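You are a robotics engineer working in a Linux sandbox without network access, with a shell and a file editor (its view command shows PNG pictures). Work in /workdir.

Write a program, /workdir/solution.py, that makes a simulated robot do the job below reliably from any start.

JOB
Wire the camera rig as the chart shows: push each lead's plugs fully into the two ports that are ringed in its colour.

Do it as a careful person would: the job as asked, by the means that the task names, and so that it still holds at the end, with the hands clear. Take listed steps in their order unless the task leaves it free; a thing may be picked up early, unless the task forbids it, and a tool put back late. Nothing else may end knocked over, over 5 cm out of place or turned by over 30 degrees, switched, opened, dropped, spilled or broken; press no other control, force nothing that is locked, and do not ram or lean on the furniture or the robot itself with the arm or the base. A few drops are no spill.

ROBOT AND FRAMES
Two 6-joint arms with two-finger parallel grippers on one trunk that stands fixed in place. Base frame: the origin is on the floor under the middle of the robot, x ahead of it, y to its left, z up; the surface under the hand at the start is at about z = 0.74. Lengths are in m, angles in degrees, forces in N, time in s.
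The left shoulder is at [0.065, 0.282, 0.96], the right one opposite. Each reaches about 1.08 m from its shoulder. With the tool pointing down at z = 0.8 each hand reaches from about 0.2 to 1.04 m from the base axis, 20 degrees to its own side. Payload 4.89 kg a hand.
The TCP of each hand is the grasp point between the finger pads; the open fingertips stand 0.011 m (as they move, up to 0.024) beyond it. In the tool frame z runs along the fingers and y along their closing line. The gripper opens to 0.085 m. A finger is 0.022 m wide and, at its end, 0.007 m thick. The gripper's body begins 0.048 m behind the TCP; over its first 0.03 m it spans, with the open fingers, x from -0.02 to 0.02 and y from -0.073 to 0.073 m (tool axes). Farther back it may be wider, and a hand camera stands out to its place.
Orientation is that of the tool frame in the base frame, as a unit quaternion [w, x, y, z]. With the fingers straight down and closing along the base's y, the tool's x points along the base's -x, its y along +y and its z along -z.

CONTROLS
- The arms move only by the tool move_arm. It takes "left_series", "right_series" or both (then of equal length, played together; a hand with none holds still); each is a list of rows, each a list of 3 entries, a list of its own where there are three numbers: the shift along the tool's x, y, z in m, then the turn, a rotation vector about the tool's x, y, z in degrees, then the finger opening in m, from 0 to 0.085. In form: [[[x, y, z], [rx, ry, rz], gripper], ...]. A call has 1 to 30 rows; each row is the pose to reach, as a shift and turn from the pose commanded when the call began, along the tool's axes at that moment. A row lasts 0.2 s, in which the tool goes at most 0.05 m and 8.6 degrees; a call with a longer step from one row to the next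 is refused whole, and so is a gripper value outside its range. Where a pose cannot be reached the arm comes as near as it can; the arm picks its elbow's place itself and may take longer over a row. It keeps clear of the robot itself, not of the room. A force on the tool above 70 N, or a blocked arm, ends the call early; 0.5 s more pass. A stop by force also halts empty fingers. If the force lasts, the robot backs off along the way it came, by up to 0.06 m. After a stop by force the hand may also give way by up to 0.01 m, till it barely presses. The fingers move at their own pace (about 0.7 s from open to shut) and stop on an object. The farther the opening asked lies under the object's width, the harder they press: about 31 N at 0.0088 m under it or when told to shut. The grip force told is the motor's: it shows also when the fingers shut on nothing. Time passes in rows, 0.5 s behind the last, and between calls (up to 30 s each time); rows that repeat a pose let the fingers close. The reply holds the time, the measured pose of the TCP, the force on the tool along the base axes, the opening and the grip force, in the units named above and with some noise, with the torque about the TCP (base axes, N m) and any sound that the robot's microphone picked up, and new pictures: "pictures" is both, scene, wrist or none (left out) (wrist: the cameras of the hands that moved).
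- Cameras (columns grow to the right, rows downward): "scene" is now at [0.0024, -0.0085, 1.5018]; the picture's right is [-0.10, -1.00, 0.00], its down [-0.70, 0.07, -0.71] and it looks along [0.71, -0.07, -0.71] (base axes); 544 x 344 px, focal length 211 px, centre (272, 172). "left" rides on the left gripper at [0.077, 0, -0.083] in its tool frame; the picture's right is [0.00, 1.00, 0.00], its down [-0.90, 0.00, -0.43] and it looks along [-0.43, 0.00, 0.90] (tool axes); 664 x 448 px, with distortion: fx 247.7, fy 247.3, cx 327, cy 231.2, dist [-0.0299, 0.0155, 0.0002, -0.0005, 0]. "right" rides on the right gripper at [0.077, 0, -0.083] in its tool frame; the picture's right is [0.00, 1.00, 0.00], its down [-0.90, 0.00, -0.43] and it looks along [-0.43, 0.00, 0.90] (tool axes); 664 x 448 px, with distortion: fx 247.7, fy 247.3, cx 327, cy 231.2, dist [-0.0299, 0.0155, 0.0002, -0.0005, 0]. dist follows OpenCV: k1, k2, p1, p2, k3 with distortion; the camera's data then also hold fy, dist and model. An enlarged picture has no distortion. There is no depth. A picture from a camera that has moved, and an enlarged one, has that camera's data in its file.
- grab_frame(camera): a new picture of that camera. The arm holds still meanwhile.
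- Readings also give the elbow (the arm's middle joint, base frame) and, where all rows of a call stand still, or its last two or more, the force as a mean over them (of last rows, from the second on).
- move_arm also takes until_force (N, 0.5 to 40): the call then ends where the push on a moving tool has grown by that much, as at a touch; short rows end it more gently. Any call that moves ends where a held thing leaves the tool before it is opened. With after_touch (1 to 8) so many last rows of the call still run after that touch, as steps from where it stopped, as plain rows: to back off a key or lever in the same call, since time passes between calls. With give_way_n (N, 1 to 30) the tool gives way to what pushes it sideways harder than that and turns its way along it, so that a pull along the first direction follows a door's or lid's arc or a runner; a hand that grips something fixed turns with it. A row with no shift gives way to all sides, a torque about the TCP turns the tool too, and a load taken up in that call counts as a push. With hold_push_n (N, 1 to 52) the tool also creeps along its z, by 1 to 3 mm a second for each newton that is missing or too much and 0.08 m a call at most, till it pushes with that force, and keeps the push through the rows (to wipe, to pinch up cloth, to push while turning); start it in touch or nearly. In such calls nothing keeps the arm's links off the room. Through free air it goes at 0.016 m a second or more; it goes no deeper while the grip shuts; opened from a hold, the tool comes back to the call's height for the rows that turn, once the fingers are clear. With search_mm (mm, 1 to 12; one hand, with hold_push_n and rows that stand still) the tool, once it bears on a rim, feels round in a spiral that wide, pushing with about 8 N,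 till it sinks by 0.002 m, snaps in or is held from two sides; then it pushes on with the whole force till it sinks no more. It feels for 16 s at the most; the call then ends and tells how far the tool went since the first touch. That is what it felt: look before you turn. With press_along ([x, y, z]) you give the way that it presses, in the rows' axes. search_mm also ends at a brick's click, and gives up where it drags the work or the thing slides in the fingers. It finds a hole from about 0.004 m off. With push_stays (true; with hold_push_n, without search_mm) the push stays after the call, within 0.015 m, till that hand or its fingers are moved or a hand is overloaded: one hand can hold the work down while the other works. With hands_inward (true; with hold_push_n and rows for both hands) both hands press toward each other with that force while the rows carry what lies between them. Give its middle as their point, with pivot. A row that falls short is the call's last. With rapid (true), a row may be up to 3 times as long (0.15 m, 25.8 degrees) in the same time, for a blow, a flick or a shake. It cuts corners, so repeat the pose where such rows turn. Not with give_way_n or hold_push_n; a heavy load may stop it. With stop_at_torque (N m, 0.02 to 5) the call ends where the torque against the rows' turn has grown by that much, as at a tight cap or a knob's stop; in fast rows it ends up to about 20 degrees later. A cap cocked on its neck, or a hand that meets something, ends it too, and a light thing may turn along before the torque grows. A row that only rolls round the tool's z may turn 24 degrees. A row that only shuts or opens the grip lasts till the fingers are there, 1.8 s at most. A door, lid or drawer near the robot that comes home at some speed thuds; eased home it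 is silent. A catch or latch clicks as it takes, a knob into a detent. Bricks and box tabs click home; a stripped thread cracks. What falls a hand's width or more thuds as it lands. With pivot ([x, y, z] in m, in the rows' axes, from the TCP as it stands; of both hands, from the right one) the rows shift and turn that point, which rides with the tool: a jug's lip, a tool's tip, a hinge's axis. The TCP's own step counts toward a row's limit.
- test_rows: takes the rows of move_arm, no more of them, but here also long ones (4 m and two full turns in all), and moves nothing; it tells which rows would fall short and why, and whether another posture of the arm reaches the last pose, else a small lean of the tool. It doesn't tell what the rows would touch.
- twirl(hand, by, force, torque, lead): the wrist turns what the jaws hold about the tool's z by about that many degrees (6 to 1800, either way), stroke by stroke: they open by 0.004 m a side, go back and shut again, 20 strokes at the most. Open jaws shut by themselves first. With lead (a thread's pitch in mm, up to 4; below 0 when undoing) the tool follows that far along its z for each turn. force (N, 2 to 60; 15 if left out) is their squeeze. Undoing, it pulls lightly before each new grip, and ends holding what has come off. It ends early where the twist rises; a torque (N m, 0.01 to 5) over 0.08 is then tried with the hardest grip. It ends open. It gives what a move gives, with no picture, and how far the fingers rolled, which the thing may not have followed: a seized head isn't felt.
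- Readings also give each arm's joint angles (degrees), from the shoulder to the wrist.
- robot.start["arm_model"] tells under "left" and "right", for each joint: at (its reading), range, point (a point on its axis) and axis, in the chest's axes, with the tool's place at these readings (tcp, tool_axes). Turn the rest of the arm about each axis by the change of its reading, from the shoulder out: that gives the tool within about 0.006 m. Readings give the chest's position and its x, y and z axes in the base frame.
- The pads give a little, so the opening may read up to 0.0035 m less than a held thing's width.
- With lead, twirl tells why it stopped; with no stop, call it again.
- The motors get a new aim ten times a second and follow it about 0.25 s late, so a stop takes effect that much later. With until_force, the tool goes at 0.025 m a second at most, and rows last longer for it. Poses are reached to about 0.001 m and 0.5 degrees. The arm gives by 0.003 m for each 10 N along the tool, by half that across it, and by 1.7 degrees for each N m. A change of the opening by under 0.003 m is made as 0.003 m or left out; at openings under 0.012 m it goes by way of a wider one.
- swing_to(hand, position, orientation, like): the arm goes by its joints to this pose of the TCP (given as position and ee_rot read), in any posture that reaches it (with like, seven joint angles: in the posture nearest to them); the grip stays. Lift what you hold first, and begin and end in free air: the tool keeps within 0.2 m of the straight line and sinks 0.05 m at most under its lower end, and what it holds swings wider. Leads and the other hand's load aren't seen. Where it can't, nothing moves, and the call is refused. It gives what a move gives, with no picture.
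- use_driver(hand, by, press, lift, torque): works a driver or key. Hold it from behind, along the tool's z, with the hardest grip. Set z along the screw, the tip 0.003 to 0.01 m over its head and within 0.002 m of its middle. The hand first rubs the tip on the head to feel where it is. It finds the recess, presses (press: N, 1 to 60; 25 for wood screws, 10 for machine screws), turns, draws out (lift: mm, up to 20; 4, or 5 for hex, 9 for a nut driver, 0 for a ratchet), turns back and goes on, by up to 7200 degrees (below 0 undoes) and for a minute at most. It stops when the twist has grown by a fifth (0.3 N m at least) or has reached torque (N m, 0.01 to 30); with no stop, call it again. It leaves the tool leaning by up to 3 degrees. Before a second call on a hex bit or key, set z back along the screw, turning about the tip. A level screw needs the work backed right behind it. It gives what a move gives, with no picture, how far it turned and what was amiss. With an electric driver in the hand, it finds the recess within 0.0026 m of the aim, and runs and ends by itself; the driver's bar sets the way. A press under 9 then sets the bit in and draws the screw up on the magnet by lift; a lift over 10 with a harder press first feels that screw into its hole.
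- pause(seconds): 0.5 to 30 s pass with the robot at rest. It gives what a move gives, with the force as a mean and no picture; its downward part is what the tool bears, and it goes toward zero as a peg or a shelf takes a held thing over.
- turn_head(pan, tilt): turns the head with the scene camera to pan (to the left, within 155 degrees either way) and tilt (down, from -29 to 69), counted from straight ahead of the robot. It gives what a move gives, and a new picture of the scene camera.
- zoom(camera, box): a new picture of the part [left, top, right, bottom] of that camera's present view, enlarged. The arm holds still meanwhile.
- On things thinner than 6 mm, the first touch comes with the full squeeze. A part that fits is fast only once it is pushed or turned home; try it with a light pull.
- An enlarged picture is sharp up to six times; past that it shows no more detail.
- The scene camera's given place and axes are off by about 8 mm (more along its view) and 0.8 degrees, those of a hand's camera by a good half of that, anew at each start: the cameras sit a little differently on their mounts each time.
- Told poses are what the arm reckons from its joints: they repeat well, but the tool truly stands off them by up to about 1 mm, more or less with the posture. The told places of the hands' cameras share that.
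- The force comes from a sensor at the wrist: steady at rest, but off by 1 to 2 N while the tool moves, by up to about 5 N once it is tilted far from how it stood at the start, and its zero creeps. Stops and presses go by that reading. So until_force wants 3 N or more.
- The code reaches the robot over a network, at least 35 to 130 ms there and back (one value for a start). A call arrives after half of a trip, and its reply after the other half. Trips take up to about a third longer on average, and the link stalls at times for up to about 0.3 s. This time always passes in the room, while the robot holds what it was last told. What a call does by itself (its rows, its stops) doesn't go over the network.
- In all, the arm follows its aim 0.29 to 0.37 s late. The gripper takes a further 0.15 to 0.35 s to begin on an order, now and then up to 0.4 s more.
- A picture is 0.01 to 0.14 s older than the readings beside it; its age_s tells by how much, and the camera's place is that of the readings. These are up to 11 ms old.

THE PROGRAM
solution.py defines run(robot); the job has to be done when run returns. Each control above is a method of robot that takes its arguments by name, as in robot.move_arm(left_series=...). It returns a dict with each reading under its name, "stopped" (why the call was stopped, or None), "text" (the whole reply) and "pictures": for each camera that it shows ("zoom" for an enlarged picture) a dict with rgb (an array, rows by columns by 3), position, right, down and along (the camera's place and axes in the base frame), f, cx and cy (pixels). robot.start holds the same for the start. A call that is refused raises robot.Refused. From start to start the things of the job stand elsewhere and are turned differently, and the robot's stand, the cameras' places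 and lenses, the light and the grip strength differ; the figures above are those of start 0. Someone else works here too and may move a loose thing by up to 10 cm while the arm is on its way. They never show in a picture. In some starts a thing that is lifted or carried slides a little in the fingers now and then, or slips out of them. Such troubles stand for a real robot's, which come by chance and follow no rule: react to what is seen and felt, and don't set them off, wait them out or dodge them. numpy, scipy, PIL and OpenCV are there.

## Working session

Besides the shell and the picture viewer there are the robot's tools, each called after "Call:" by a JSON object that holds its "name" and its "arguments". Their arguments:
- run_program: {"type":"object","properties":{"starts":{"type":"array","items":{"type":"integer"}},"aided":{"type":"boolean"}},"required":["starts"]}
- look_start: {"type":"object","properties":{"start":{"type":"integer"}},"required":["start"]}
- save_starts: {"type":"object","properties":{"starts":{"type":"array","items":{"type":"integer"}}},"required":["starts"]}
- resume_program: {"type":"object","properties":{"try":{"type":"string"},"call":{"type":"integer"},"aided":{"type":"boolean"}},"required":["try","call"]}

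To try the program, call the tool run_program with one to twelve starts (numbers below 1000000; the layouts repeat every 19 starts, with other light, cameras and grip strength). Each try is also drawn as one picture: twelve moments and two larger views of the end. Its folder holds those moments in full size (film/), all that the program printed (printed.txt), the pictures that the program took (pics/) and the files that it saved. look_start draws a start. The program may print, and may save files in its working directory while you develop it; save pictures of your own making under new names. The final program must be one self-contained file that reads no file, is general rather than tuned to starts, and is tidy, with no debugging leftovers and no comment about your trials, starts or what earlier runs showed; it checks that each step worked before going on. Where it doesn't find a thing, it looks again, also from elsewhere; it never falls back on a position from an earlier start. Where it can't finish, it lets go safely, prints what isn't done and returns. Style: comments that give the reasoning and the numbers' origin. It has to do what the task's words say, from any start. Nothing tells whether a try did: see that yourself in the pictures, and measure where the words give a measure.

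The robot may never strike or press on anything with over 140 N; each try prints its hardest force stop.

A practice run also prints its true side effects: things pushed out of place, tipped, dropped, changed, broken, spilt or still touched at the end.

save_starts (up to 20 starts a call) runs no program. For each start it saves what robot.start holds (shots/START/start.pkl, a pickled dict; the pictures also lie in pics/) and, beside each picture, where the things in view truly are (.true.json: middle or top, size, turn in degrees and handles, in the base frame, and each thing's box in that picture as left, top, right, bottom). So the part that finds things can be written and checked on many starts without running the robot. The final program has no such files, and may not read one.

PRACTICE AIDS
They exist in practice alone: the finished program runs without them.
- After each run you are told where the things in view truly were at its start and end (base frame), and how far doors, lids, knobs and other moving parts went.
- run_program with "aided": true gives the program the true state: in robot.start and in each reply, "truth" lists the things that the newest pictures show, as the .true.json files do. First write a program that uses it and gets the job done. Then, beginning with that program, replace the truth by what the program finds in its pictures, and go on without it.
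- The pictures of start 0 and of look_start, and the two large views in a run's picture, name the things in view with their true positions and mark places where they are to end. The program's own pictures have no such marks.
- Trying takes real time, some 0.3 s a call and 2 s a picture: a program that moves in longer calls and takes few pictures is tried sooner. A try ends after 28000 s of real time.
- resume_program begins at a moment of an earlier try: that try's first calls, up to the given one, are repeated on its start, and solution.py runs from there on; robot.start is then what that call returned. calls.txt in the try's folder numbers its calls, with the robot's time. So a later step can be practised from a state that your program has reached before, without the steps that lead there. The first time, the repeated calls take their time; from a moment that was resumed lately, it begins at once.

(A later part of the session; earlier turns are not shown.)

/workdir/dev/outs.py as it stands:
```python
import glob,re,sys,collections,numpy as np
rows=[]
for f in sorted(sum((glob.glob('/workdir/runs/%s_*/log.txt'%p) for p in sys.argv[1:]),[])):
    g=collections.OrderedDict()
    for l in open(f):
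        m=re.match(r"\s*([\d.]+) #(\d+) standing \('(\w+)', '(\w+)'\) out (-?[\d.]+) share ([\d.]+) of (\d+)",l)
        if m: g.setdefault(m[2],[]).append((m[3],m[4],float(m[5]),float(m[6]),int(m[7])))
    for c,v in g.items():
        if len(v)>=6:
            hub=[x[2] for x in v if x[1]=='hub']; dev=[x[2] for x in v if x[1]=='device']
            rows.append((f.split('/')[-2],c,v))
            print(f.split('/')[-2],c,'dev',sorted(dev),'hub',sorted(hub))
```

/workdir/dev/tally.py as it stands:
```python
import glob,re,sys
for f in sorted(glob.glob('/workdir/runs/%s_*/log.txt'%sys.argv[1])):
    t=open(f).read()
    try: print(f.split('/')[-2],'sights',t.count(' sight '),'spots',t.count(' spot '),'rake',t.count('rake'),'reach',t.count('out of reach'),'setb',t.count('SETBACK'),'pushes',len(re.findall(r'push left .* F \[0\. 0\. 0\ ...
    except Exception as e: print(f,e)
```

Call:
{"name": "run_program", "arguments": {"starts": [2096,2097,2098,2099,2100,2101,2102,2103,2104,2105,2106,2107]}}

```text
start 2096: the program ran to its end; ended at 752 s after 476 calls; force stops 0; side effects: none; picture: runs/062_start2096/film.png
truly, at the start (base frame, m): blue lead middle [0.677, 0.501, 0.746]; blue plug middle [0.56, 0.523, 0.75], turned -91.0 degrees; blue plug middle [0.559, 0.483, 0.75], turned -91.0 degrees; yellow lead middle [0.676, 0.42, 0.746]; yellow plug middle [0.556, 0.441, 0.75], turned -91.0 degrees; yellow plug middle [0.556, 0.401, 0.75], turned -91.0 degrees; purple lead middle [0.675, 0.338, 0.746]; purple plug middle [0.558, 0.359, 0.75], turned -91.0 degrees; purple plug middle [0.557, 0.319, 0.75], turned -91.0 degrees; red lead middle [0.652, -0.145, 0.746]; red plug middle [0.534, -0.124, 0.75], turned -91.0 degrees; red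 plug middle [0.534, -0.164, 0.75], turned -91.0 degrees; orange lead middle [0.651, -0.227, 0.746]; orange plug middle [0.531, -0.206, 0.75], turned -91.0 degrees; orange plug middle [0.53, -0.246, 0.75], turned -91.0 degrees; green lead middle [0.649, -0.31, 0.746]
truly, at the end (base frame, m): blue lead middle [0.664, 0.219, 0.892]; blue plug middle [0.6, 0.21, 0.795], turned 90.0 degrees; blue plug middle [0.714, 0.235, 0.807], turned -89.0 degrees; yellow lead middle [0.636, 0.2, 0.86]; yellow plug middle [0.599, 0.122, 0.792], turned -162.0 degrees; yellow plug middle [0.714, 0.191, 0.804], turned -88.0 degrees; purple lead middle [0.66, 0.141, 0.865]; purple plug middle [0.597, 0.034, 0.794], turned -162.0 degrees; purple plug middle [0.713, 0.131, 0.812], turned -91.0 degrees; red lead middle [0.699, -0.017, 0.861]; red plug middle [0.712, 0.067, 0.8], turned -89.0 degrees; red plug middle [0.597, -0.009, 0.794], turned -19.0 degrees; orange lead middle [0.652, -0.018, 0.83]; orange plug middle [0.711, 0.007, 0.804], turned -92.0 degrees; orange plug middle [0.598, 0.078, 0.792], turned -31.0 degrees; green lead middle [0.636, 0.029, 0.821]
the hub's blue plug: the hand has no clear way
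ALL HOME

start 2097: the program ran to its end; ended at 733 s after 467 calls; force stops 0; side effects: none; picture: runs/062_start2097/film.png
truly, at the start (base frame, m): blue lead middle [0.756, 0.375, 0.746]; blue plug middle [0.639, 0.394, 0.75], turned -90.0 degrees; blue plug middle [0.639, 0.355, 0.75], turned -90.0 degrees; yellow lead middle [0.757, 0.293, 0.746]; yellow plug middle [0.637, 0.312, 0.75], turned -90.0 degrees; yellow plug middle [0.637, 0.272, 0.75], turned -90.0 degrees; purple lead middle [0.757, 0.211, 0.746]; purple plug middle [0.639, 0.23, 0.75], turned -90.0 degrees; purple plug middle [0.639, 0.19, 0.75], turned -90.0 degrees; red lead middle [0.763, -0.288, 0.746]; red plug middle [0.644, -0.273, 0.75], turned -88.0 degrees; red plug middle [0.646, -0.313, 0.75], turned -88.0 degrees; orange lead middle [0.766, -0.37, 0.746]; orange plug middle [0.645, -0.355, 0.75], turned -88.0 degrees; orange plug middle [0.647, -0.395, 0.75], turned -88.0 degrees; green lead middle [0.769, -0.452, 0.746]
truly, at the end (base frame, m): blue lead middle [0.746, 0.146, 0.833]; blue plug middle [0.683, 0.065, 0.795], turned -91.0 degrees; blue plug middle [0.798, 0.087, 0.807], turned -90.0 degrees; yellow lead middle [0.741, 0.063, 0.812]; yellow plug middle [0.68, -0.023, 0.792], turned -166.0 degrees; yellow plug middle [0.796, 0.043, 0.804], turned -88.0 degrees; purple lead middle [0.726, -0.012, 0.858]; purple plug middle [0.676, -0.111, 0.794], turned -166.0 degrees; purple plug middle [0.794, -0.017, 0.812], turned -92.0 degrees; red lead middle [0.777, -0.165, 0.858]; red plug middle [0.792, -0.081, 0.8], turned -91.0 degrees; red plug middle [0.675, -0.155, 0.794], turned -21.0 degrees; orange lead middle [0.734, -0.163,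 0.826]; orange plug middle [0.789, -0.141, 0.804], turned -92.0 degrees; orange plug middle [0.678, -0.067, 0.792], turned -39.0 degrees; green lead middle [0.718, -0.119, 0.816]
ALL HOME

start 2098: the program ran to its end; ended at 804 s after 494 calls; force stops 0; side effects: none; picture: runs/062_start2098/film.png
truly, at the start (base frame, m): blue lead middle [0.792, 0.47, 0.746]; blue plug middle [0.674, 0.485, 0.75], turned -87.0 degrees; blue plug middle [0.676, 0.445, 0.75], turned -87.0 degrees; yellow lead middle [0.796, 0.389, 0.746]; yellow plug middle [0.675, 0.403, 0.75], turned -87.0 degrees; yellow plug middle [0.677, 0.363, 0.75], turned -87.0 degrees; purple lead middle [0.8, 0.307, 0.746]; purple plug middle [0.681, 0.321, 0.75], turned -87.0 degrees; purple plug middle [0.683, 0.281, 0.75], turned -87.0 degrees; red lead middle [0.812, -0.184, 0.746]; red plug middle [0.694, -0.171, 0.75], turned -87.0 degrees; red plug middle [0.696, -0.211, 0.75], turned -87.0 degrees; orange lead middle [0.817, -0.266, 0.746]; orange plug middle [0.696, -0.253, 0.75], turned -87.0 degrees; orange plug middle [0.699, -0.293, 0.75], turned -87.0 degrees; green lead middle [0.822, -0.348, 0.746]
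truly, at the end (base frame, m): blue lead middle [0.843, 0.178, 0.897]; blue plug middle [0.786, 0.172, 0.795], turned 92.0 degrees; blue plug middle [0.9, 0.199, 0.807], turned -88.0 degrees; yellow lead middle [0.824, 0.153, 0.867]; yellow plug middle [0.786, 0.084, 0.792], turned -156.0 degrees; yellow plug middle [0.9, 0.155, 0.804], turned -89.0 degrees; purple lead middle [0.844, 0.103, 0.869]; purple plug middle [0.787, -0.004, 0.794], turned -161.0 degrees; purple plug middle [0.9, 0.095, 0.812], turned -88.0 degrees; red lead middle [0.881, -0.056, 0.809]; red plug middle [0.901, 0.031, 0.8], turned -91.0 degrees; red plug middle [0.787, -0.048, 0.794], turned -39.0 degrees; orange lead middle [0.865, -0.048, 0.826]; orange plug middle [0.901, -0.029, 0.804], turned -93.0 degrees; orange plug middle [0.787, 0.04, 0.792], turned -23.0 degrees; green lead middle [0.857, 0.013, 0.811]
ALL HOME

start 2099: the program ran to its end; ended at 760 s after 497 calls; force stops 0; side effects: none; picture: runs/062_start2099/film.png
truly, at the start (base frame, m): blue lead middle [0.812, 0.432, 0.746]; blue plug middle [0.694, 0.446, 0.75], turned -87.0 degrees; blue plug middle [0.696, 0.406, 0.75], turned -87.0 degrees; yellow lead middle [0.817, 0.351, 0.746]; yellow plug middle [0.696, 0.364, 0.75], turned -87.0 degrees; yellow plug middle [0.698, 0.324, 0.75], turned -87.0 degrees; purple lead middle [0.821, 0.269, 0.746]; purple plug middle [0.702, 0.282, 0.75], turned -87.0 degrees; purple plug middle [0.705, 0.242, 0.75], turned -87.0 degrees; red lead middle [0.812, -0.257, 0.746]; red plug middle [0.694, -0.236, 0.75], turned -90.0 degrees; red plug middle [0.694, -0.276, 0.75], turned -91.0 degrees; orange lead middle [0.811, -0.339, 0.746];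 orange plug middle [0.692, -0.318, 0.75], turned -90.0 degrees; orange plug middle [0.691, -0.358, 0.75], turned -91.0 degrees; green lead middle [0.81, -0.421, 0.746]
truly, at the end (base frame, m): blue lead middle [0.853, 0.12, 0.893]; blue plug middle [0.791, 0.11, 0.795], turned 89.0 degrees; blue plug middle [0.906, 0.132, 0.807], turned -91.0 degrees; yellow lead middle [0.826, 0.091, 0.862]; yellow plug middle [0.788, 0.023, 0.792], turned -167.0 degrees; yellow plug middle [0.905, 0.088, 0.804], turned -92.0 degrees; purple lead middle [0.852, 0.041, 0.866]; purple plug middle [0.785, -0.065, 0.794], turned -147.0 degrees; purple plug middle [0.902, 0.028, 0.812], turned -91.0 degrees; red lead middle [0.886, -0.12, 0.857]; red plug middle [0.9, -0.036, 0.8], turned -94.0 degrees; red plug middle [0.784, -0.109, 0.794], turned -17.0 degrees; orange lead middle [0.847, -0.116, 0.82]; orange plug middle [0.898, -0.096, 0.804], turned -95.0 degrees; orange plug middle [0.787, -0.022, 0.792], turned -38.0 degrees; green lead middle [0.856, -0.051, 0.811]
ALL HOME

start 2100: the program ran to its end; ended at 730 s after 464 calls; force stops 0; side effects: none; picture: runs/062_start2100/film.png
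truly, at the start (base frame, m): blue lead middle [0.7, 0.382, 0.746]; blue plug middle [0.583, 0.4, 0.75], turned -89.0 degrees; blue plug middle [0.583, 0.36, 0.75], turned -89.0 degrees; yellow lead middle [0.702, 0.3, 0.746]; yellow plug middle [0.582, 0.318, 0.75], turned -89.0 degrees; yellow plug middle [0.582, 0.278, 0.75], turned -89.0 degrees; purple lead middle [0.704, 0.218, 0.746]; purple plug middle [0.585, 0.236, 0.75], turned -89.0 degrees; purple plug middle [0.586, 0.196, 0.75], turned -89.0 degrees; red lead middle [0.717, -0.293, 0.746]; red plug middle [0.599, -0.273, 0.75], turned -90.0 degrees; red plug middle [0.599, -0.313, 0.75], turned -90.0 degrees; orange lead middle [0.717, -0.375, 0.746]; orange plug middle [0.597, -0.355, 0.75], turned -90.0 degrees; orange plug middle [0.597, -0.395, 0.75], turned -90.0 degrees; green lead middle [0.717, -0.457, 0.746]
truly, at the end (base frame, m): blue lead middle [0.775, 0.097, 0.806]; blue plug middle [0.691, 0.048, 0.795], turned 91.0 degrees; blue plug middle [0.805, 0.072, 0.807], turned -89.0 degrees; yellow lead middle [0.75, 0.052, 0.846]; yellow plug middle [0.69, -0.04, 0.792], turned -166.0 degrees; yellow plug middle [0.805, 0.028, 0.804], turned -99.0 degrees; purple lead middle [0.732, -0.03, 0.862]; purple plug middle [0.688, -0.128, 0.794], turned -168.0 degrees; purple plug middle [0.804, -0.032, 0.812], turned -90.0 degrees; red lead middle [0.791, -0.182, 0.855]; red plug middle [0.803, -0.096, 0.8], turned -93.0 degrees; red plug middle [0.688, -0.172, 0.795], turned -22.0 degrees; orange lead middle [0.752, -0.174, 0.82]; orange plug middle [0.802, -0.156, 0.804], turned -89.0 degrees; orange plug middle [0.689, -0.084, 0.792], turned -20.0 degrees; green lead middle [0.759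, -0.115, 0.813]
the hub's purple plug: the fingers met something over the plug
ALL HOME

start 2101: the program ran to its end; ended at 942 s after 554 calls; force stops 0; side effects: none; picture: runs/062_start2101/film.png
truly, at the start (base frame, m): blue lead middle [0.749, 0.366, 0.746]; blue plug middle [0.631, 0.383, 0.75], turned -89.0 degrees; blue plug middle [0.632, 0.343, 0.75], turned -89.0 degrees; yellow lead middle [0.751, 0.284, 0.746]; yellow plug middle [0.631, 0.301, 0.75], turned -89.0 degrees; yellow plug middle [0.632, 0.261, 0.75], turned -89.0 degrees; purple lead middle [0.753, 0.202, 0.746]; purple plug middle [0.635, 0.219, 0.75], turned -89.0 degrees; purple plug middle [0.636, 0.179, 0.75], turned -89.0 degrees; red lead middle [0.778, -0.299, 0.746]; red plug middle [0.661, -0.279, 0.75], turned -90.0 degrees; red plug middle [0.661, -0.319, 0.75], turned -90.0 degrees; orange lead middle [0.779, -0.381, 0.746]; orange plug middle [0.659, -0.361, 0.75], turned -90.0 degrees; orange plug middle [0.659, -0.401, 0.75], turned -90.0 degrees; green lead middle [0.779, -0.463, 0.746]
truly, at the end (base frame, m): blue lead middle [0.738, 0.142, 0.845]; blue plug middle [0.68, 0.052, 0.795], turned -83.0 degrees; blue plug middle [0.791, 0.091, 0.807], turned -82.0 degrees; yellow lead middle [0.741, 0.061, 0.841]; yellow plug middle [0.69, -0.035, 0.792], turned -159.0 degrees; yellow plug middle [0.796, 0.047, 0.804], turned -80.0 degrees; purple lead middle [0.732, -0.019, 0.86]; purple plug middle [0.7, -0.123, 0.794], turned -157.0 degrees; purple plug middle [0.802, -0.013, 0.812], turned -81.0 degrees; red lead middle [0.806, -0.163, 0.859]; red plug middle [0.809, -0.077, 0.8], turned -85.0 degrees; red plug middle [0.704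, -0.167, 0.794], turned -12.0 degrees; orange lead middle [0.762, -0.166, 0.829]; orange plug middle [0.816, -0.136, 0.804], turned -87.0 degrees; orange plug middle [0.695, -0.079, 0.792], turned -23.0 degrees; green lead middle [0.739, -0.122, 0.817]
ALL HOME

start 2102: the program ran to its end; ended at 747 s after 476 calls; force stops 0; side effects: none; picture: runs/062_start2102/film.png
truly, at the start (base frame, m): blue lead middle [0.759, 0.515, 0.746]; blue plug middle [0.641, 0.531, 0.75], turned -88.0 degrees; blue plug middle [0.642, 0.491, 0.75], turned -88.0 degrees; yellow lead middle [0.762, 0.433, 0.746]; yellow plug middle [0.642, 0.449, 0.75], turned -88.0 degrees; yellow plug middle [0.643, 0.409, 0.75], turned -88.0 degrees; purple lead middle [0.765, 0.351, 0.746]; purple plug middle [0.647, 0.367, 0.75], turned -88.0 degrees; purple plug middle [0.648, 0.327, 0.75], turned -88.0 degrees; red lead middle [0.759, -0.143, 0.746]; red plug middle [0.641, -0.13, 0.75], turned -87.0 degrees; red plug middle [0.643, -0.17, 0.75], turned -87.0 degrees; orange lead middle [0.764, -0.225, 0.746]; orange plug middle [0.643, -0.212, 0.75], turned -87.0 degrees; orange plug middle [0.646, -0.252, 0.75], turned -87.0 degrees; green lead middle [0.769, -0.307, 0.746]
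truly, at the end (base frame, m): blue lead middle [0.827, 0.229, 0.889]; blue plug middle [0.757, 0.22, 0.795], turned 89.0 degrees; blue plug middle [0.872, 0.241, 0.807], turned -91.0 degrees; yellow lead middle [0.796, 0.21, 0.857]; yellow plug middle [0.753, 0.132, 0.792], turned -172.0 degrees; yellow plug middle [0.87, 0.198, 0.804], turned -84.0 degrees; purple lead middle [0.816, 0.149, 0.861]; purple plug middle [0.75, 0.044, 0.794], turned -159.0 degrees; purple plug middle [0.867, 0.138, 0.812], turned -95.0 degrees; red lead middle [0.852, -0.011, 0.857]; red plug middle [0.865, 0.073, 0.8], turned -93.0 degrees; red plug middle [0.749, 0.0, 0.794], turned -20.0 degrees; orange lead middle [0.812, -0.006, 0.821]; orange plug middle [0.862, 0.014, 0.804], turned -92.0 degrees; orange plug middle [0.751, 0.088, 0.792], turned -35.0 degrees; green lead middle [0.82, 0.057, 0.812]
the device's green plug: the plug slipped from the fingers
ALL HOME

start 2103: the program ran to its end; ended at 732 s after 452 calls; force stops 0; side effects: none; picture: runs/062_start2103/film.png
truly, at the start (base frame, m): blue lead middle [0.713, 0.371, 0.746]; blue plug middle [0.597, 0.394, 0.75], turned -91.0 degrees; blue plug middle [0.596, 0.354, 0.75], turned -91.0 degrees; yellow lead middle [0.712, 0.29, 0.746]; yellow plug middle [0.592, 0.312, 0.75], turned -91.0 degrees; yellow plug middle [0.592, 0.272, 0.75], turned -91.0 degrees; purple lead middle [0.71, 0.208, 0.746]; purple plug middle [0.593, 0.23, 0.75], turned -91.0 degrees; purple plug middle [0.592, 0.19, 0.75], turned -91.0 degrees; red lead middle [0.71, -0.295, 0.746]; red plug middle [0.593, -0.273, 0.75], turned -91.0 degrees; red plug middle [0.592, -0.314, 0.75], turned -91.0 degrees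; orange lead middle [0.708, -0.377, 0.746]; orange plug middle [0.589, -0.355, 0.75], turned -91.0 degrees; orange plug middle [0.588, -0.395, 0.75], turned -91.0 degrees; green lead middle [0.707, -0.46, 0.746]
truly, at the end (base frame, m): blue lead middle [0.713, 0.036, 0.897]; blue plug middle [0.647, 0.058, 0.795], turned -92.0 degrees; blue plug middle [0.762, 0.082, 0.807], turned -90.0 degrees; yellow lead middle [0.708, 0.058, 0.828]; yellow plug middle [0.645, -0.03, 0.792], turned -166.0 degrees; yellow plug middle [0.761, 0.037, 0.804], turned -89.0 degrees; purple lead middle [0.701, -0.019, 0.872]; purple plug middle [0.643, -0.118, 0.794], turned -166.0 degrees; purple plug middle [0.759, -0.023, 0.812], turned -91.0 degrees; red lead middle [0.746, -0.17, 0.857]; red plug middle [0.758, -0.087, 0.8], turned -85.0 degrees; red plug middle [0.642, -0.162, 0.794], turned -20.0 degrees; orange lead middle [0.707, -0.165, 0.821]; orange plug middle [0.756, -0.146, 0.804], turned -86.0 degrees; orange plug middle [0.644, -0.074, 0.792], turned -26.0 degrees; green lead middle [0.713, -0.102, 0.809]
ALL HOME

start 2104: the program ran to its end; ended at 733 s after 466 calls; force stops 0; side effects: none; picture: runs/062_start2104/film.png
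truly, at the start (base frame, m): blue lead middle [0.704, 0.409, 0.746]; blue plug middle [0.586, 0.423, 0.75], turned -87.0 degrees; blue plug middle [0.588, 0.384, 0.75], turned -87.0 degrees; yellow lead middle [0.709, 0.328, 0.746]; yellow plug middle [0.588, 0.341, 0.75], turned -87.0 degrees; yellow plug middle [0.59, 0.301, 0.75], turned -87.0 degrees; purple lead middle [0.713, 0.246, 0.746]; purple plug middle [0.594, 0.26, 0.75], turned -87.0 degrees; purple plug middle [0.597, 0.22, 0.75], turned -87.0 degrees; red lead middle [0.717, -0.243, 0.746]; red plug middle [0.599, -0.223, 0.75], turned -90.0 degrees; red plug middle [0.599, -0.263, 0.75], turned -90.0 degrees; orange lead middle [0.717, -0.325, 0.746]; orange plug middle [0.597, -0.305, 0.75], turned -90.0 degrees; orange plug middle [0.597, -0.345, 0.75], turned -90.0 degrees; green lead middle [0.717, -0.407, 0.746]
truly, at the end (base frame, m): blue lead middle [0.695, 0.088, 0.901]; blue plug middle [0.633, 0.105, 0.795], turned -93.0 degrees; blue plug middle [0.748, 0.125, 0.807], turned -92.0 degrees; yellow lead middle [0.67, 0.086, 0.869]; yellow plug middle [0.629, 0.017, 0.792], turned -166.0 degrees; yellow plug middle [0.746, 0.081, 0.804], turned -91.0 degrees; purple lead middle [0.687, 0.031, 0.872]; purple plug middle [0.624, -0.071, 0.794], turned -163.0 degrees; purple plug middle [0.743, 0.021, 0.812], turned -93.0 degrees; red lead middle [0.726, -0.127, 0.852]; red plug middle [0.74, -0.043, 0.8], turned -95.0 degrees; red plug middle [0.622, -0.115, 0.794], turned -20.0 degrees; orange lead middle [0.689, -0.118, 0.816]; orange plug middle [0.736, -0.103, 0.804], turned -95.0 degrees; orange plug middle [0.626, -0.027, 0.792], turned -24.0 degrees; green lead middle [0.696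, -0.037, 0.88]
ALL HOME

start 2105: the program ran to its end; ended at 714 s after 462 calls; force stops 0; side effects: none; picture: runs/062_start2105/film.png
truly, at the start (base frame, m): blue lead middle [0.749, 0.478, 0.746]; blue plug middle [0.632, 0.496, 0.75], turned -89.0 degrees; blue plug middle [0.632, 0.457, 0.75], turned -89.0 degrees; yellow lead middle [0.751, 0.396, 0.746]; yellow plug middle [0.63, 0.414, 0.75], turned -89.0 degrees; yellow plug middle [0.631, 0.374, 0.75], turned -89.0 degrees; purple lead middle [0.752, 0.314, 0.746]; purple plug middle [0.634, 0.332, 0.75], turned -89.0 degrees; purple plug middle [0.634, 0.292, 0.75], turned -89.0 degrees; red lead middle [0.767, -0.185, 0.746]; red plug middle [0.648, -0.172, 0.75], turned -86.0 degrees; red plug middle [0.65, -0.212, 0.75], turned -87.0 degrees; orange lead middle [0.772, -0.266, 0.746]; orange plug middle [0.651, -0.254, 0.75], turned -86.0 degrees; orange plug middle [0.653, -0.294, 0.75], turned -87.0 degrees; green lead middle [0.776, -0.349, 0.746]
truly, at the end (base frame, m): blue lead middle [0.748, 0.177, 0.892]; blue plug middle [0.681, 0.17, 0.795], turned 91.0 degrees; blue plug middle [0.795, 0.195, 0.807], turned -90.0 degrees; yellow lead middle [0.718, 0.158, 0.859]; yellow plug middle [0.681, 0.082, 0.792], turned -159.0 degrees; yellow plug middle [0.795, 0.151, 0.804], turned -87.0 degrees; purple lead middle [0.744, 0.101, 0.864]; purple plug middle [0.68, -0.006, 0.794], turned -162.0 degrees; purple plug middle [0.795, 0.091, 0.812], turned -88.0 degrees; red lead middle [0.785, -0.056, 0.857]; red plug middle [0.794, 0.027, 0.8], turned -89.0 degrees; red plug middle [0.681, -0.05, 0.794], turned -16.0 degrees; orange lead middle [0.742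, -0.054, 0.823]; orange plug middle [0.794, -0.033, 0.804], turned -91.0 degrees; orange plug middle [0.68, 0.038, 0.792], turned -17.0 degrees; green lead middle [0.725, -0.01, 0.818]
ALL HOME

start 2106: the program ran to its end; ended at 719 s after 446 calls; force stops 0; side effects: none; picture: runs/062_start2106/film.png
truly, at the start (base frame, m): blue lead middle [0.701, 0.429, 0.746]; blue plug middle [0.583, 0.442, 0.75], turned -87.0 degrees; blue plug middle [0.585, 0.402, 0.75], turned -87.0 degrees; yellow lead middle [0.706, 0.347, 0.746]; yellow plug middle [0.585, 0.36, 0.75], turned -87.0 degrees; yellow plug middle [0.587, 0.32, 0.75], turned -87.0 degrees; purple lead middle [0.71, 0.265, 0.746]; purple plug middle [0.592, 0.278, 0.75], turned -87.0 degrees; purple plug middle [0.594, 0.239, 0.75], turned -87.0 degrees; red lead middle [0.707, -0.249, 0.746]; red plug middle [0.589, -0.232, 0.75], turned -89.0 degrees; red plug middle [0.59, -0.272, 0.75], turned -89.0 degrees; orange lead middle [0.709, -0.331, 0.746]; orange plug middle [0.588, -0.314, 0.75], turned -89.0 degrees; orange plug middle [0.589, -0.354, 0.75], turned -89.0 degrees; green lead middle [0.71, -0.413, 0.746]
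truly, at the end (base frame, m): blue lead middle [0.718, 0.088, 0.897]; blue plug middle [0.65, 0.1, 0.795], turned -87.0 degrees; blue plug middle [0.762, 0.133, 0.807], turned -85.0 degrees; yellow lead middle [0.71, 0.106, 0.833]; yellow plug middle [0.655, 0.013, 0.792], turned -156.0 degrees; yellow plug middle [0.764, 0.089, 0.804], turned -85.0 degrees; purple lead middle [0.712, 0.03, 0.869]; purple plug middle [0.66, -0.075, 0.794], turned -155.0 degrees; purple plug middle [0.768, 0.029, 0.812], turned -81.0 degrees; red lead middle [0.766, -0.121, 0.852]; red plug middle [0.772, -0.035, 0.8], turned -90.0 degrees; red plug middle [0.663, -0.119, 0.794], turned -11.0 degrees; orange lead middle [0.724, -0.116, 0.814]; orange plug middle [0.775, -0.095, 0.804], turned -89.0 degrees; orange plug middle [0.657, -0.032, 0.792], turned -26.0 degrees; green lead middle [0.729, -0.055, 0.811]
ALL HOME

start 2107: the program ran to its end; ended at 691 s after 444 calls; force stops 0; side effects: none; picture: runs/062_start2107/film.png
truly, at the start (base frame, m): blue lead middle [0.694, 0.418, 0.746]; blue plug middle [0.576, 0.423, 0.75], turned -82.0 degrees; blue plug middle [0.581, 0.383, 0.75], turned -82.0 degrees; yellow lead middle [0.705, 0.337, 0.746]; yellow plug middle [0.584, 0.341, 0.75], turned -82.0 degrees; yellow plug middle [0.589, 0.302, 0.75], turned -82.0 degrees; purple lead middle [0.716, 0.256, 0.746]; purple plug middle [0.597, 0.26, 0.75], turned -82.0 degrees; purple plug middle [0.602, 0.221, 0.75], turned -82.0 degrees; red lead middle [0.71, -0.254, 0.746]; red plug middle [0.594, -0.224, 0.75], turned -95.0 degrees; red plug middle [0.591, -0.264, 0.75], turned -95.0 degrees; orange lead middle [0.703, -0.336, 0.746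]; orange plug middle [0.585, -0.306, 0.75], turned -95.0 degrees; orange plug middle [0.582, -0.345, 0.75], turned -95.0 degrees; green lead middle [0.696, -0.418, 0.746]
truly, at the end (base frame, m): blue lead middle [0.742, 0.12, 0.89]; blue plug middle [0.672, 0.111, 0.795], turned 88.0 degrees; blue plug middle [0.787, 0.131, 0.807], turned -92.0 degrees; yellow lead middle [0.709, 0.101, 0.857]; yellow plug middle [0.668, 0.023, 0.792], turned -167.0 degrees; yellow plug middle [0.785, 0.087, 0.804], turned -91.0 degrees; purple lead middle [0.732, 0.04, 0.862]; purple plug middle [0.664, -0.065, 0.794], turned -157.0 degrees; purple plug middle [0.782, 0.027, 0.812], turned -93.0 degrees; red lead middle [0.763, -0.121, 0.853]; red plug middle [0.779, -0.037, 0.8], turned -94.0 degrees; red plug middle [0.661, -0.109, 0.794], turned -22.0 degrees; orange lead middle [0.725, -0.113, 0.817]; orange plug middle [0.776, -0.097, 0.804], turned -96.0 degrees; orange plug middle [0.666, -0.021, 0.792], turned -32.0 degrees; green lead middle [0.735, -0.051, 0.812]
ALL HOME
```

```bash
cd /workdir; python3 dev/tally.py 062; python3 dev/outs.py 062 | grep -v "hub \[\]"; grep -h "SETBACK" runs/062_*/log.txt | cut -c1-200; grep -n "push left\|call \|DONE\|SETBACK" runs/062_start2101/log.txt | awk -F'#' '{split($2,a," "); if (a[1]>440) print}' | cut -c1-200
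```

```text
062_start2096 sights 15 spots 1 rake 0 reach 3 setb 1 pushes 13 max out 0.2 min share 0.74 rig moves 2.0
062_start2097 sights 13 spots 3 rake 0 reach 0 setb 0 pushes 12 max out 0.1 min share 0.76 rig moves 2.0
062_start2098 sights 13 spots 4 rake 0 reach 0 setb 0 pushes 12 max out 0.7 min share 0.82 rig moves 1.0
062_start2099 sights 12 spots 5 rake 0 reach 0 setb 0 pushes 12 max out 0.1 min share 0.85 rig moves 1.0
062_start2100 sights 12 spots 2 rake 0 reach 0 setb 1 pushes 12 max out 0.4 min share 0.83 rig moves 2.0
062_start2101 sights 12 spots 3 rake 0 reach 0 setb 0 pushes 14 max out 0.2 min share 0.79 rig moves 2.1
062_start2102 sights 13 spots 2 rake 0 reach 0 setb 1 pushes 13 max out 0.5 min share 0.83 rig moves 2.0
062_start2103 sights 13 spots 2 rake 0 reach 0 setb 0 pushes 12 max out 0.2 min share 0.88 rig moves 2.0
062_start2104 sights 14 spots 3 rake 0 reach 0 setb 0 pushes 12 max out 0.3 min share 0.74 rig moves 1.0
062_start2105 sights 12 spots 3 rake 0 reach 0 setb 0 pushes 12 max out 0.3 min share 0.86 rig moves 2.0
062_start2106 sights 12 spots 2 rake 0 reach 0 setb 0 pushes 12 max out 0.4 min share 0.9 rig moves 1.1
062_start2107 sights 12 spots 1 rake 0 reach 0 setb 0 pushes 12 max out 1.0 min share 0.79 rig moves 2.0
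062_start2096 475 dev [-0.5, -0.3, -0.2, -0.1, 0.0, 0.2] hub [-0.3, -0.3, -0.3, -0.1, -0.1, 0.1]
062_start2097 466 dev [-0.5, -0.3, -0.2, -0.2, -0.0, 0.1] hub [-0.3, -0.1, -0.1, -0.0, 0.1, 0.1]
062_start2098 483 dev [-0.6, -0.1, -0.1, -0.1, 0.6, 0.7] hub [-0.5, -0.3, -0.2, -0.1, -0.1, -0.0]
062_start2099 496 dev [-0.4, -0.4, -0.3, -0.1, 0.0, 0.0] hub [-0.4, -0.2, -0.2, -0.1, -0.1, 0.1]
062_start2100 463 dev [-0.2, 0.0, 0.1, 0.2, 0.2, 0.4] hub [-0.2, -0.2, -0.1, -0.0, 0.0, 0.3]
062_start2101 467 dev [-0.5, -0.3, -0.3, -0.1, -0.0, 0.1] hub [-0.2, 0.1, 0.1, 0.2, 2.3, 2.9]
062_start2101 553 dev [-0.5, -0.3, -0.2, -0.2, -0.1, -0.1] hub [-0.6, -0.3, -0.2, 0.1, 0.2, 0.2]
062_start2102 475 dev [-0.3, -0.1, -0.0, 0.1, 0.1, 0.1] hub [-0.3, -0.1, -0.1, 0.4, 0.5, 0.5]
062_start2103 451 dev [-0.9, -0.6, -0.3, -0.3, -0.1, -0.0] hub [-0.7, -0.2, -0.1, -0.1, 0.1, 0.2]
062_start2104 465 dev [-0.6, -0.5, -0.5, -0.4, -0.1, -0.0] hub [-0.5, -0.4, 0.0, -0.0, 0.1, 0.3]
062_start2105 461 dev [-0.5, -0.3, -0.1, -0.1, 0.0, 0.1] hub [-0.2, 0.0, 0.0, 0.2, 0.2, 0.3]
062_start2106 445 dev [-0.4, 0.0, 0.0, 0.0, 0.3, 0.4] hub [-0.5, -0.2, -0.0, 0.1, 0.1, 0.1]
062_start2107 433 dev [-0.5, -0.4, -0.4, -0.2, 0.1, 0.6] hub [-0.6, -0.5, -0.1, -0.0, 0.7, 1.0]
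 406.1 #274 SETBACK the hub's blue plug the hand has no clear way 
 564.0 #367 SETBACK the hub's purple plug the fingers met something over the plug 
 266.8 #183 SETBACK the device's green plug the plug slipped from the fingers 
282: 727.7 #447   push left 11.1 off [0.29 0.13] F [0. 0. 0.] turn 0.40 
283: 729.1 #448   push left 8.4 off [-0.32  0.28] F [ 0.2 -0.1  2.6] turn 0.63 
284: 730.6 #449   push left 6.4 off [-0.24  0.19] F [-1.5 -0.1  6.5] turn 0.16 
285: 732.0 #450   push left 5.1 off [-0.66  0.3 ] F [-0.3 -0.3 11.7] turn 0.64 
286: 733.4 #451   push left 3.2 off [-0.29 -0.  ] F [-2.3  0.1 15.6] turn 0.68 
287: 734.9 #452    call right 3  ['heard: snap'] F [-2.1 -1.1 22.8] gap 0.012
288: 734.9 #452   push left 1.6 off [-0.03 -0.15] F [-1.3  0.1 19.7] turn 0.35 snap
289: 736.3 #453   push left 0.1 off [-0.3  -0.21] F [-2.2 -1.9 23.8] turn 0.39 snap
290: 742.0 #457 DONE ('red', 'hub')
339: 837.5 #500   push left 2.8 off [0.3  0.36] F [0. 0. 0.] turn 0.15 
340: 838.9 #501   push left 2.8 off [0.24 0.27] F [-1.1  1.2  7.3] turn 0.44 
341: 840.3 #502   push left 0.5 off [0.15 0.33] F [2.3 2.5 8.4] turn 0.32 
342: 841.8 #503   push left -0.3 off [0.27 0.97] F [-1.9  0.2 16.6] turn 0.45 
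343: 843.2 #504   push left -0.3 off [0.46 1.05] F [ 0.2  1.  21.9] turn 0.56 
344: 844.6 #505   push left -0.5 off [0.49 0.99] F [ 2.8  2.8 29.6] turn 0.61 
345: 846.1 #506   push left -4.4 off [0.39 0.89] F [ 2.   2.8 31.4] turn 0.09 
346: 851.9 #510 DONE ('purple', 'hub')
365: 901.5 #533   push left 2.1 off [-0.49  0.38] F [0. 0. 0.] turn 0.22 
366: 902.9 #534   push left 2.1 off [-0.32  0.1 ] F [-2.9  0.5  8.6] turn 0.41 
367: 904.3 #535   push left -0.4 off [-0.3   0.36] F [-0.6 -0.4 11.7] turn 0.55 
368: 905.8 #536   push left -0.4 off [-0.28  0.4 ] F [-1.9  1.9 19.5] turn 0.61 
369: 907.2 #537   push left -0.7 off [0.57 0.61] F [-1.2  0.8 26.8] turn 0.54 
370: 908.6 #538   push left -1.6 off [0.74 0.51] F [ 1.8  0.7 32.9] turn 0.74 
371: 910.1 #539   push left -4.9 off [0.65 0.59] F [ 1.4  2.2 32.3] turn 0.20 
372: 915.8 #543 DONE ('red', 'hub')
```

```bash
cd /workdir && grep "standing" runs/062_start2107/log.txt | tail -14; grep "standing" runs/062_start2098/log.txt | tail -3; grep -n "SETBACK" -B22 -A12 runs/062_start2096/log.txt | grep -v "register\|find " | cut -c1-220;  grep -n "hub')" -B8 runs/062_start2101/log.txt | grep "push left\|DONE" | cut -c1-150 | head -60
```

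```text
 660.8 #433 standing ('purple', 'hub') out -0.5 share 2.74 of 4
 660.8 #433 standing ('red', 'device') out -0.4 share 1.79 of 4
 660.8 #433 standing ('green', 'hub') out 1.0 share 2.53 of 4
 660.8 #433 standing ('yellow', 'hub') out -0.0 share 2.69 of 4
 660.8 #433 standing ('orange', 'hub') out -0.1 share 2.73 of 4
 660.8 #433 standing ('red', 'hub') out -0.6 share 2.52 of 4
 660.8 #433 standing ('purple', 'device') out 0.6 share 1.72 of 4
 660.8 #433 standing ('yellow', 'device') out 0.1 share 2.16 of 4
 660.8 #433 standing ('blue', 'device') out -0.5 share 1.96 of 4
 660.8 #433 standing ('green', 'device') out -0.2 share 1.91 of 4
 660.8 #433 standing ('orange', 'device') out -0.4 share 1.40 of 4
 660.8 #433 standing ('blue', 'hub') out 0.7 share 2.37 of 4
 686.1 #443 standing ('green', 'hub') out -0.0 share 3.19 of 8
 686.1 #443 standing ('blue', 'hub') out 0.1 share 3.33 of 8
 771.9 #483 standing ('green', 'hub') out -0.1 share 2.73 of 4
 771.9 #483 standing ('green', 'device') out -0.1 share 1.96 of 4
 799.3 #493 standing ('purple', 'device') out 0.3 share 3.49 of 8
148- 351.7 #245   push left 8.1 off [-0.59  0.08] F [-0.8  1.4  3.1] turn 0.52 
149- 353.0 #246   push left 7.0 off [-0.83  0.35] F [-2.6 -1.2  8.2] turn 0.13 
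150- 354.4 #247   push left 5.0 off [-0.91  0.28] F [-3.7 -0.5 12.4] turn 0.28 
151- 355.7 #248    call right 3  ['heard: snap'] F [-3.8  0.7 12.9] gap 0.0159
152- 355.7 #248   push left 0.4 off [-0.91 -0.06] F [-3.7  0.6 11.2] turn 0.29 snap
153- 361.1 #252 DONE ('green', 'hub')
154- 367.5 #256 lying blue left mid [0.6546 0.4482 0.7553] rig [ 52. 349.] tail -50 pitch -1 roll 86 share 1.00
155- 367.5 #256 ready grasp tilt 40 back 21.0 spare 5.1 depth 0.00
156- 370.6 #258 lying2 blue mid [0.6563 0.4499 0.752 ] rig [ 53. 351.] tail -50 pitch -1 roll 87 share 0.97
157- 370.6 #258 ready grasp tilt 40 back 20.0 spare 4.1 depth 0.00
158- 376.3 #261    call left 5 stopped in row 5 (left hand): the force on the tool changed by as much [] F [-0.5 -0.3  1.2] gap 0.0196
159- 376.3 #261 descent short -2.0 miss [-0.2  0.  -2. ] z 5.2 [-0.5 -0.3  1.2]
162- 383.0 #266   feel 0.9
163- 385.0 #267   feel 0.6
164- 387.0 #268   feel 0.6
165- 389.1 #269   feel 0.7
166- 391.1 #270   feel 0.8
167- 393.1 #271   feel 0.7
168- 401.0 #272   feel 0.7
169- 406.1 #274    call right 11  ['right hand out of reach, approached as far as the arm can: row 10 (row 10: the arm would m'] F [0.2 0.  0.8] gap 0.0853
170: 406.1 #274 SETBACK the hub's blue plug the hand has no clear way 
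171- 413.1 #276    call left 13  ['left hand out of reach, approached as far as the arm can: row 10 (row 10: the arm would me'] F [ 0.1  0.  -0.1] gap 0.012
172- 420.1 #279 put down short 0.0
175- 429.9 #287 lying blue left mid [0.6582 0.44   0.7565] rig [ 55. 340.] tail -93 pitch 1 roll 84 share 1.00
176- 429.9 #287 ready grasp tilt 50 back 20.0 spare 4.9 depth 0.00
177- 434.1 #289 lying2 blue mid [0.6607 0.442  0.7527] rig [ 58. 342.] tail -94 pitch -1 roll 87 share 0.94
178- 434.1 #289 ready grasp tilt 50 back 20.0 spare 4.9 depth 0.00
179- 439.3 #292 descent short -2.7 miss [-0.8 -0.4 -2.7] z 5.1 [ 1.  -0.4  4.1]
182- 446.2 #297   feel 1.4
144- 373.8 #240   push left 10.6 off [ 0.44 -0.29] F [0. 0. 0.] turn 0.29 
145- 375.2 #241   push left 8.1 off [-0.44  0.07] F [-0.7 -0.1  2.9] turn 0.58 
146- 376.6 #242   push left 7.1 off [-0.43  0.02] F [-1.6 -1.1  8.1] turn 0.55 
147- 378.0 #243   push left 5.3 off [-0.41 -0.15] F [-0.9 -1.5 11.4] turn 0.24 
149- 379.5 #244   push left 0.3 off [-0.2 -0.1] F [0.2 0.  8.9] turn 0.57 snap
150: 385.2 #248 DONE ('green', 'hub')
175- 454.2 #289   push left 10.2 off [-0.47 -0.33] F [0. 0. 0.] turn 0.12 
176- 455.6 #290   push left 7.6 off [-0.37 -0.13] F [-3.  -1.5  3.1] turn 0.12 
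177- 457.0 #291   push left 6.5 off [-0.89 -0.36] F [-1.2  1.4  8.4] turn 0.59 
178- 458.4 #292   push left 4.6 off [-0.17 -0.1 ] F [-3.7 -0.6 13.1] turn 0.40 
180- 459.9 #293   push left 0.0 off [-0.54  0.15] F [-1.1 -0.4 11.1] turn 0.31 snap
181: 465.6 #297 DONE ('blue', 'hub')
207- 536.5 #340   push left 15.3 off [-0.44  0.38] F [0. 0. 0.] turn 0.55 
208- 538.0 #341   push left 11.8 off [ 0.1  -0.04] F [-1.6 -0.1  0.9] turn 0.43 
209- 539.4 #342   push left 9.7 off [-0.28  0.  ] F [-1.4 -0.1  4.2] turn 0.49 
210- 540.8 #343   push left 6.2 off [-0.25 -0.01] F [-0.6  0.3  4.4] turn 0.14 
211- 542.2 #344   push left 5.1 off [-0.4  -0.01] F [-1.8  1.7  9. ] turn 0.36 
212- 543.7 #345   push left 4.0 off [-0.43  0.08] F [-1.9 -0.6 13.9] turn 0.33 
214- 545.1 #346   push left -0.4 off [-0.32  0.04] F [ 1.5  0.8 14.4] turn 0.32 snap
215: 551.0 #350 DONE ('yellow', 'hub')
232- 602.7 #376   push left 14.3 off [-0.3   0.52] F [0. 0. 0.] turn 0.33 
233- 604.1 #377   push left 11.5 off [-0.07  0.02] F [ 0.9  1.4 -0.5] turn 0.44 
234- 605.5 #378   push left 9.6 off [ 0.1  -0.38] F [-0.4 -0.4  4.3] turn 0.44 
235- 606.9 #379   push left 6.1 off [-0.31  0.06] F [ 0.2 -2.4  5.6] turn 0.44 
236- 608.4 #380   push left 5.0 off [0.1 0. ] F [-2.1 -0.6 11.8] turn 0.26 
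238- 609.8 #381   push left 0.2 off [-0.02 -0.19] F [ 0.7 -0.2 11.3] turn 0.12 snap
239: 615.5 #385 DONE ('orange', 'hub')
257- 668.4 #411   push left 11.4 off [-0.2   0.94] F [0. 0. 0.] turn 0.13 
258- 669.8 #412   push left 8.6 off [-0.27 -0.21] F [-1.1  1.9  2.6] turn 0.18 
259- 671.2 #413   push left 6.5 off [-0.6 -0.2] F [-0.7  1.3  6.4] turn 0.51 
260- 672.6 #414   push left 4.9 off [-0.46  0.13] F [-2.4 -0.2 10.6] turn 0.40 
261- 674.0 #415   push left 4.0 off [-0.29 -0.13] F [-2.7 -0.4 14.8] turn 0.21 
262- 675.5 #416   push left 2.3 off [-0.4   0.08] F [-1.3  0.6 18.4] turn 0.56 
264- 676.9 #417   push left 0.6 off [-0.81  0.01] F [-1.8  0.8 23.1] turn 0.47 snap
265: 682.6 #421 DONE ('purple', 'hub')
282- 727.7 #447   push left 11.1 off [0.29 0.13] F [0. 0. 0.] turn 0.40 
283- 729.1 #448   push left 8.4 off [-0.32  0.28] F [ 0.2 -0.1  2.6] turn 0.63 
284- 730.6 #449   push left 6.4 off [-0.24  0.19] F [-1.5 -0.1  6.5] turn 0.16 
285- 732.0 #450   push left 5.1 off [-0.66  0.3 ] F [-0.3 -0.3 11.7] turn 0.64 
286- 733.4 #451   push left 3.2 off [-0.29 -0.  ] F [-2.3  0.1 15.6] turn 0.68 
288- 734.9 #452   push left 1.6 off [-0.03 -0.15] F [-1.3  0.1 19.7] turn 0.35 snap
289- 736.3 #453   push left 0.1 off [-0.3  -0.21] F [-2.2 -1.9 23.8] turn 0.39 snap
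290: 742.0 #457 DONE ('red', 'hub')
339- 837.5 #500   push left 2.8 off [0.3  0.36] F [0. 0. 0.] turn 0.15 
340- 838.9 #501   push left 2.8 off [0.24 0.27] F [-1.1  1.2  7.3] turn 0.44 
341- 840.3 #502   push left 0.5 off [0.15 0.33] F [2.3 2.5 8.4] turn 0.32 
342- 841.8 #503   push left -0.3 off [0.27 0.97] F [-1.9  0.2 16.6] turn 0.45 
343- 843.2 #504   push left -0.3 off [0.46 1.05] F [ 0.2  1.  21.9] turn 0.56 
344- 844.6 #505   push left -0.5 off [0.49 0.99] F [ 2.8  2.8 29.6] turn 0.61 
345- 846.1 #506   push left -4.4 off [0.39 0.89] F [ 2.   2.8 31.4] turn 0.09 
346: 851.9 #510 DONE ('purple', 'hub')
365- 901.5 #533   push left 2.1 off [-0.49  0.38] F [0. 0. 0.] turn 0.22 
366- 902.9 #534   push left 2.1 off [-0.32  0.1 ] F [-2.9  0.5  8.6] turn 0.41 
367- 904.3 #535   push left -0.4 off [-0.3   0.36] F [-0.6 -0.4 11.7] turn 0.55 
368- 905.8 #536   push left -0.4 off [-0.28  0.4 ] F [-1.9  1.9 19.5] turn 0.61 
369- 907.2 #537   push left -0.7 off [0.57 0.61] F [-1.2  0.8 26.8] turn 0.54 
370- 908.6 #538   push left -1.6 off [0.74 0.51] F [ 1.8  0.7 32.9] turn 0.74 
371- 910.1 #539   push left -4.9 off [0.65 0.59] F [ 1.4  2.2 32.3] turn 0.20 
372: 915.8 #543 DONE ('red', 'hub')
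```

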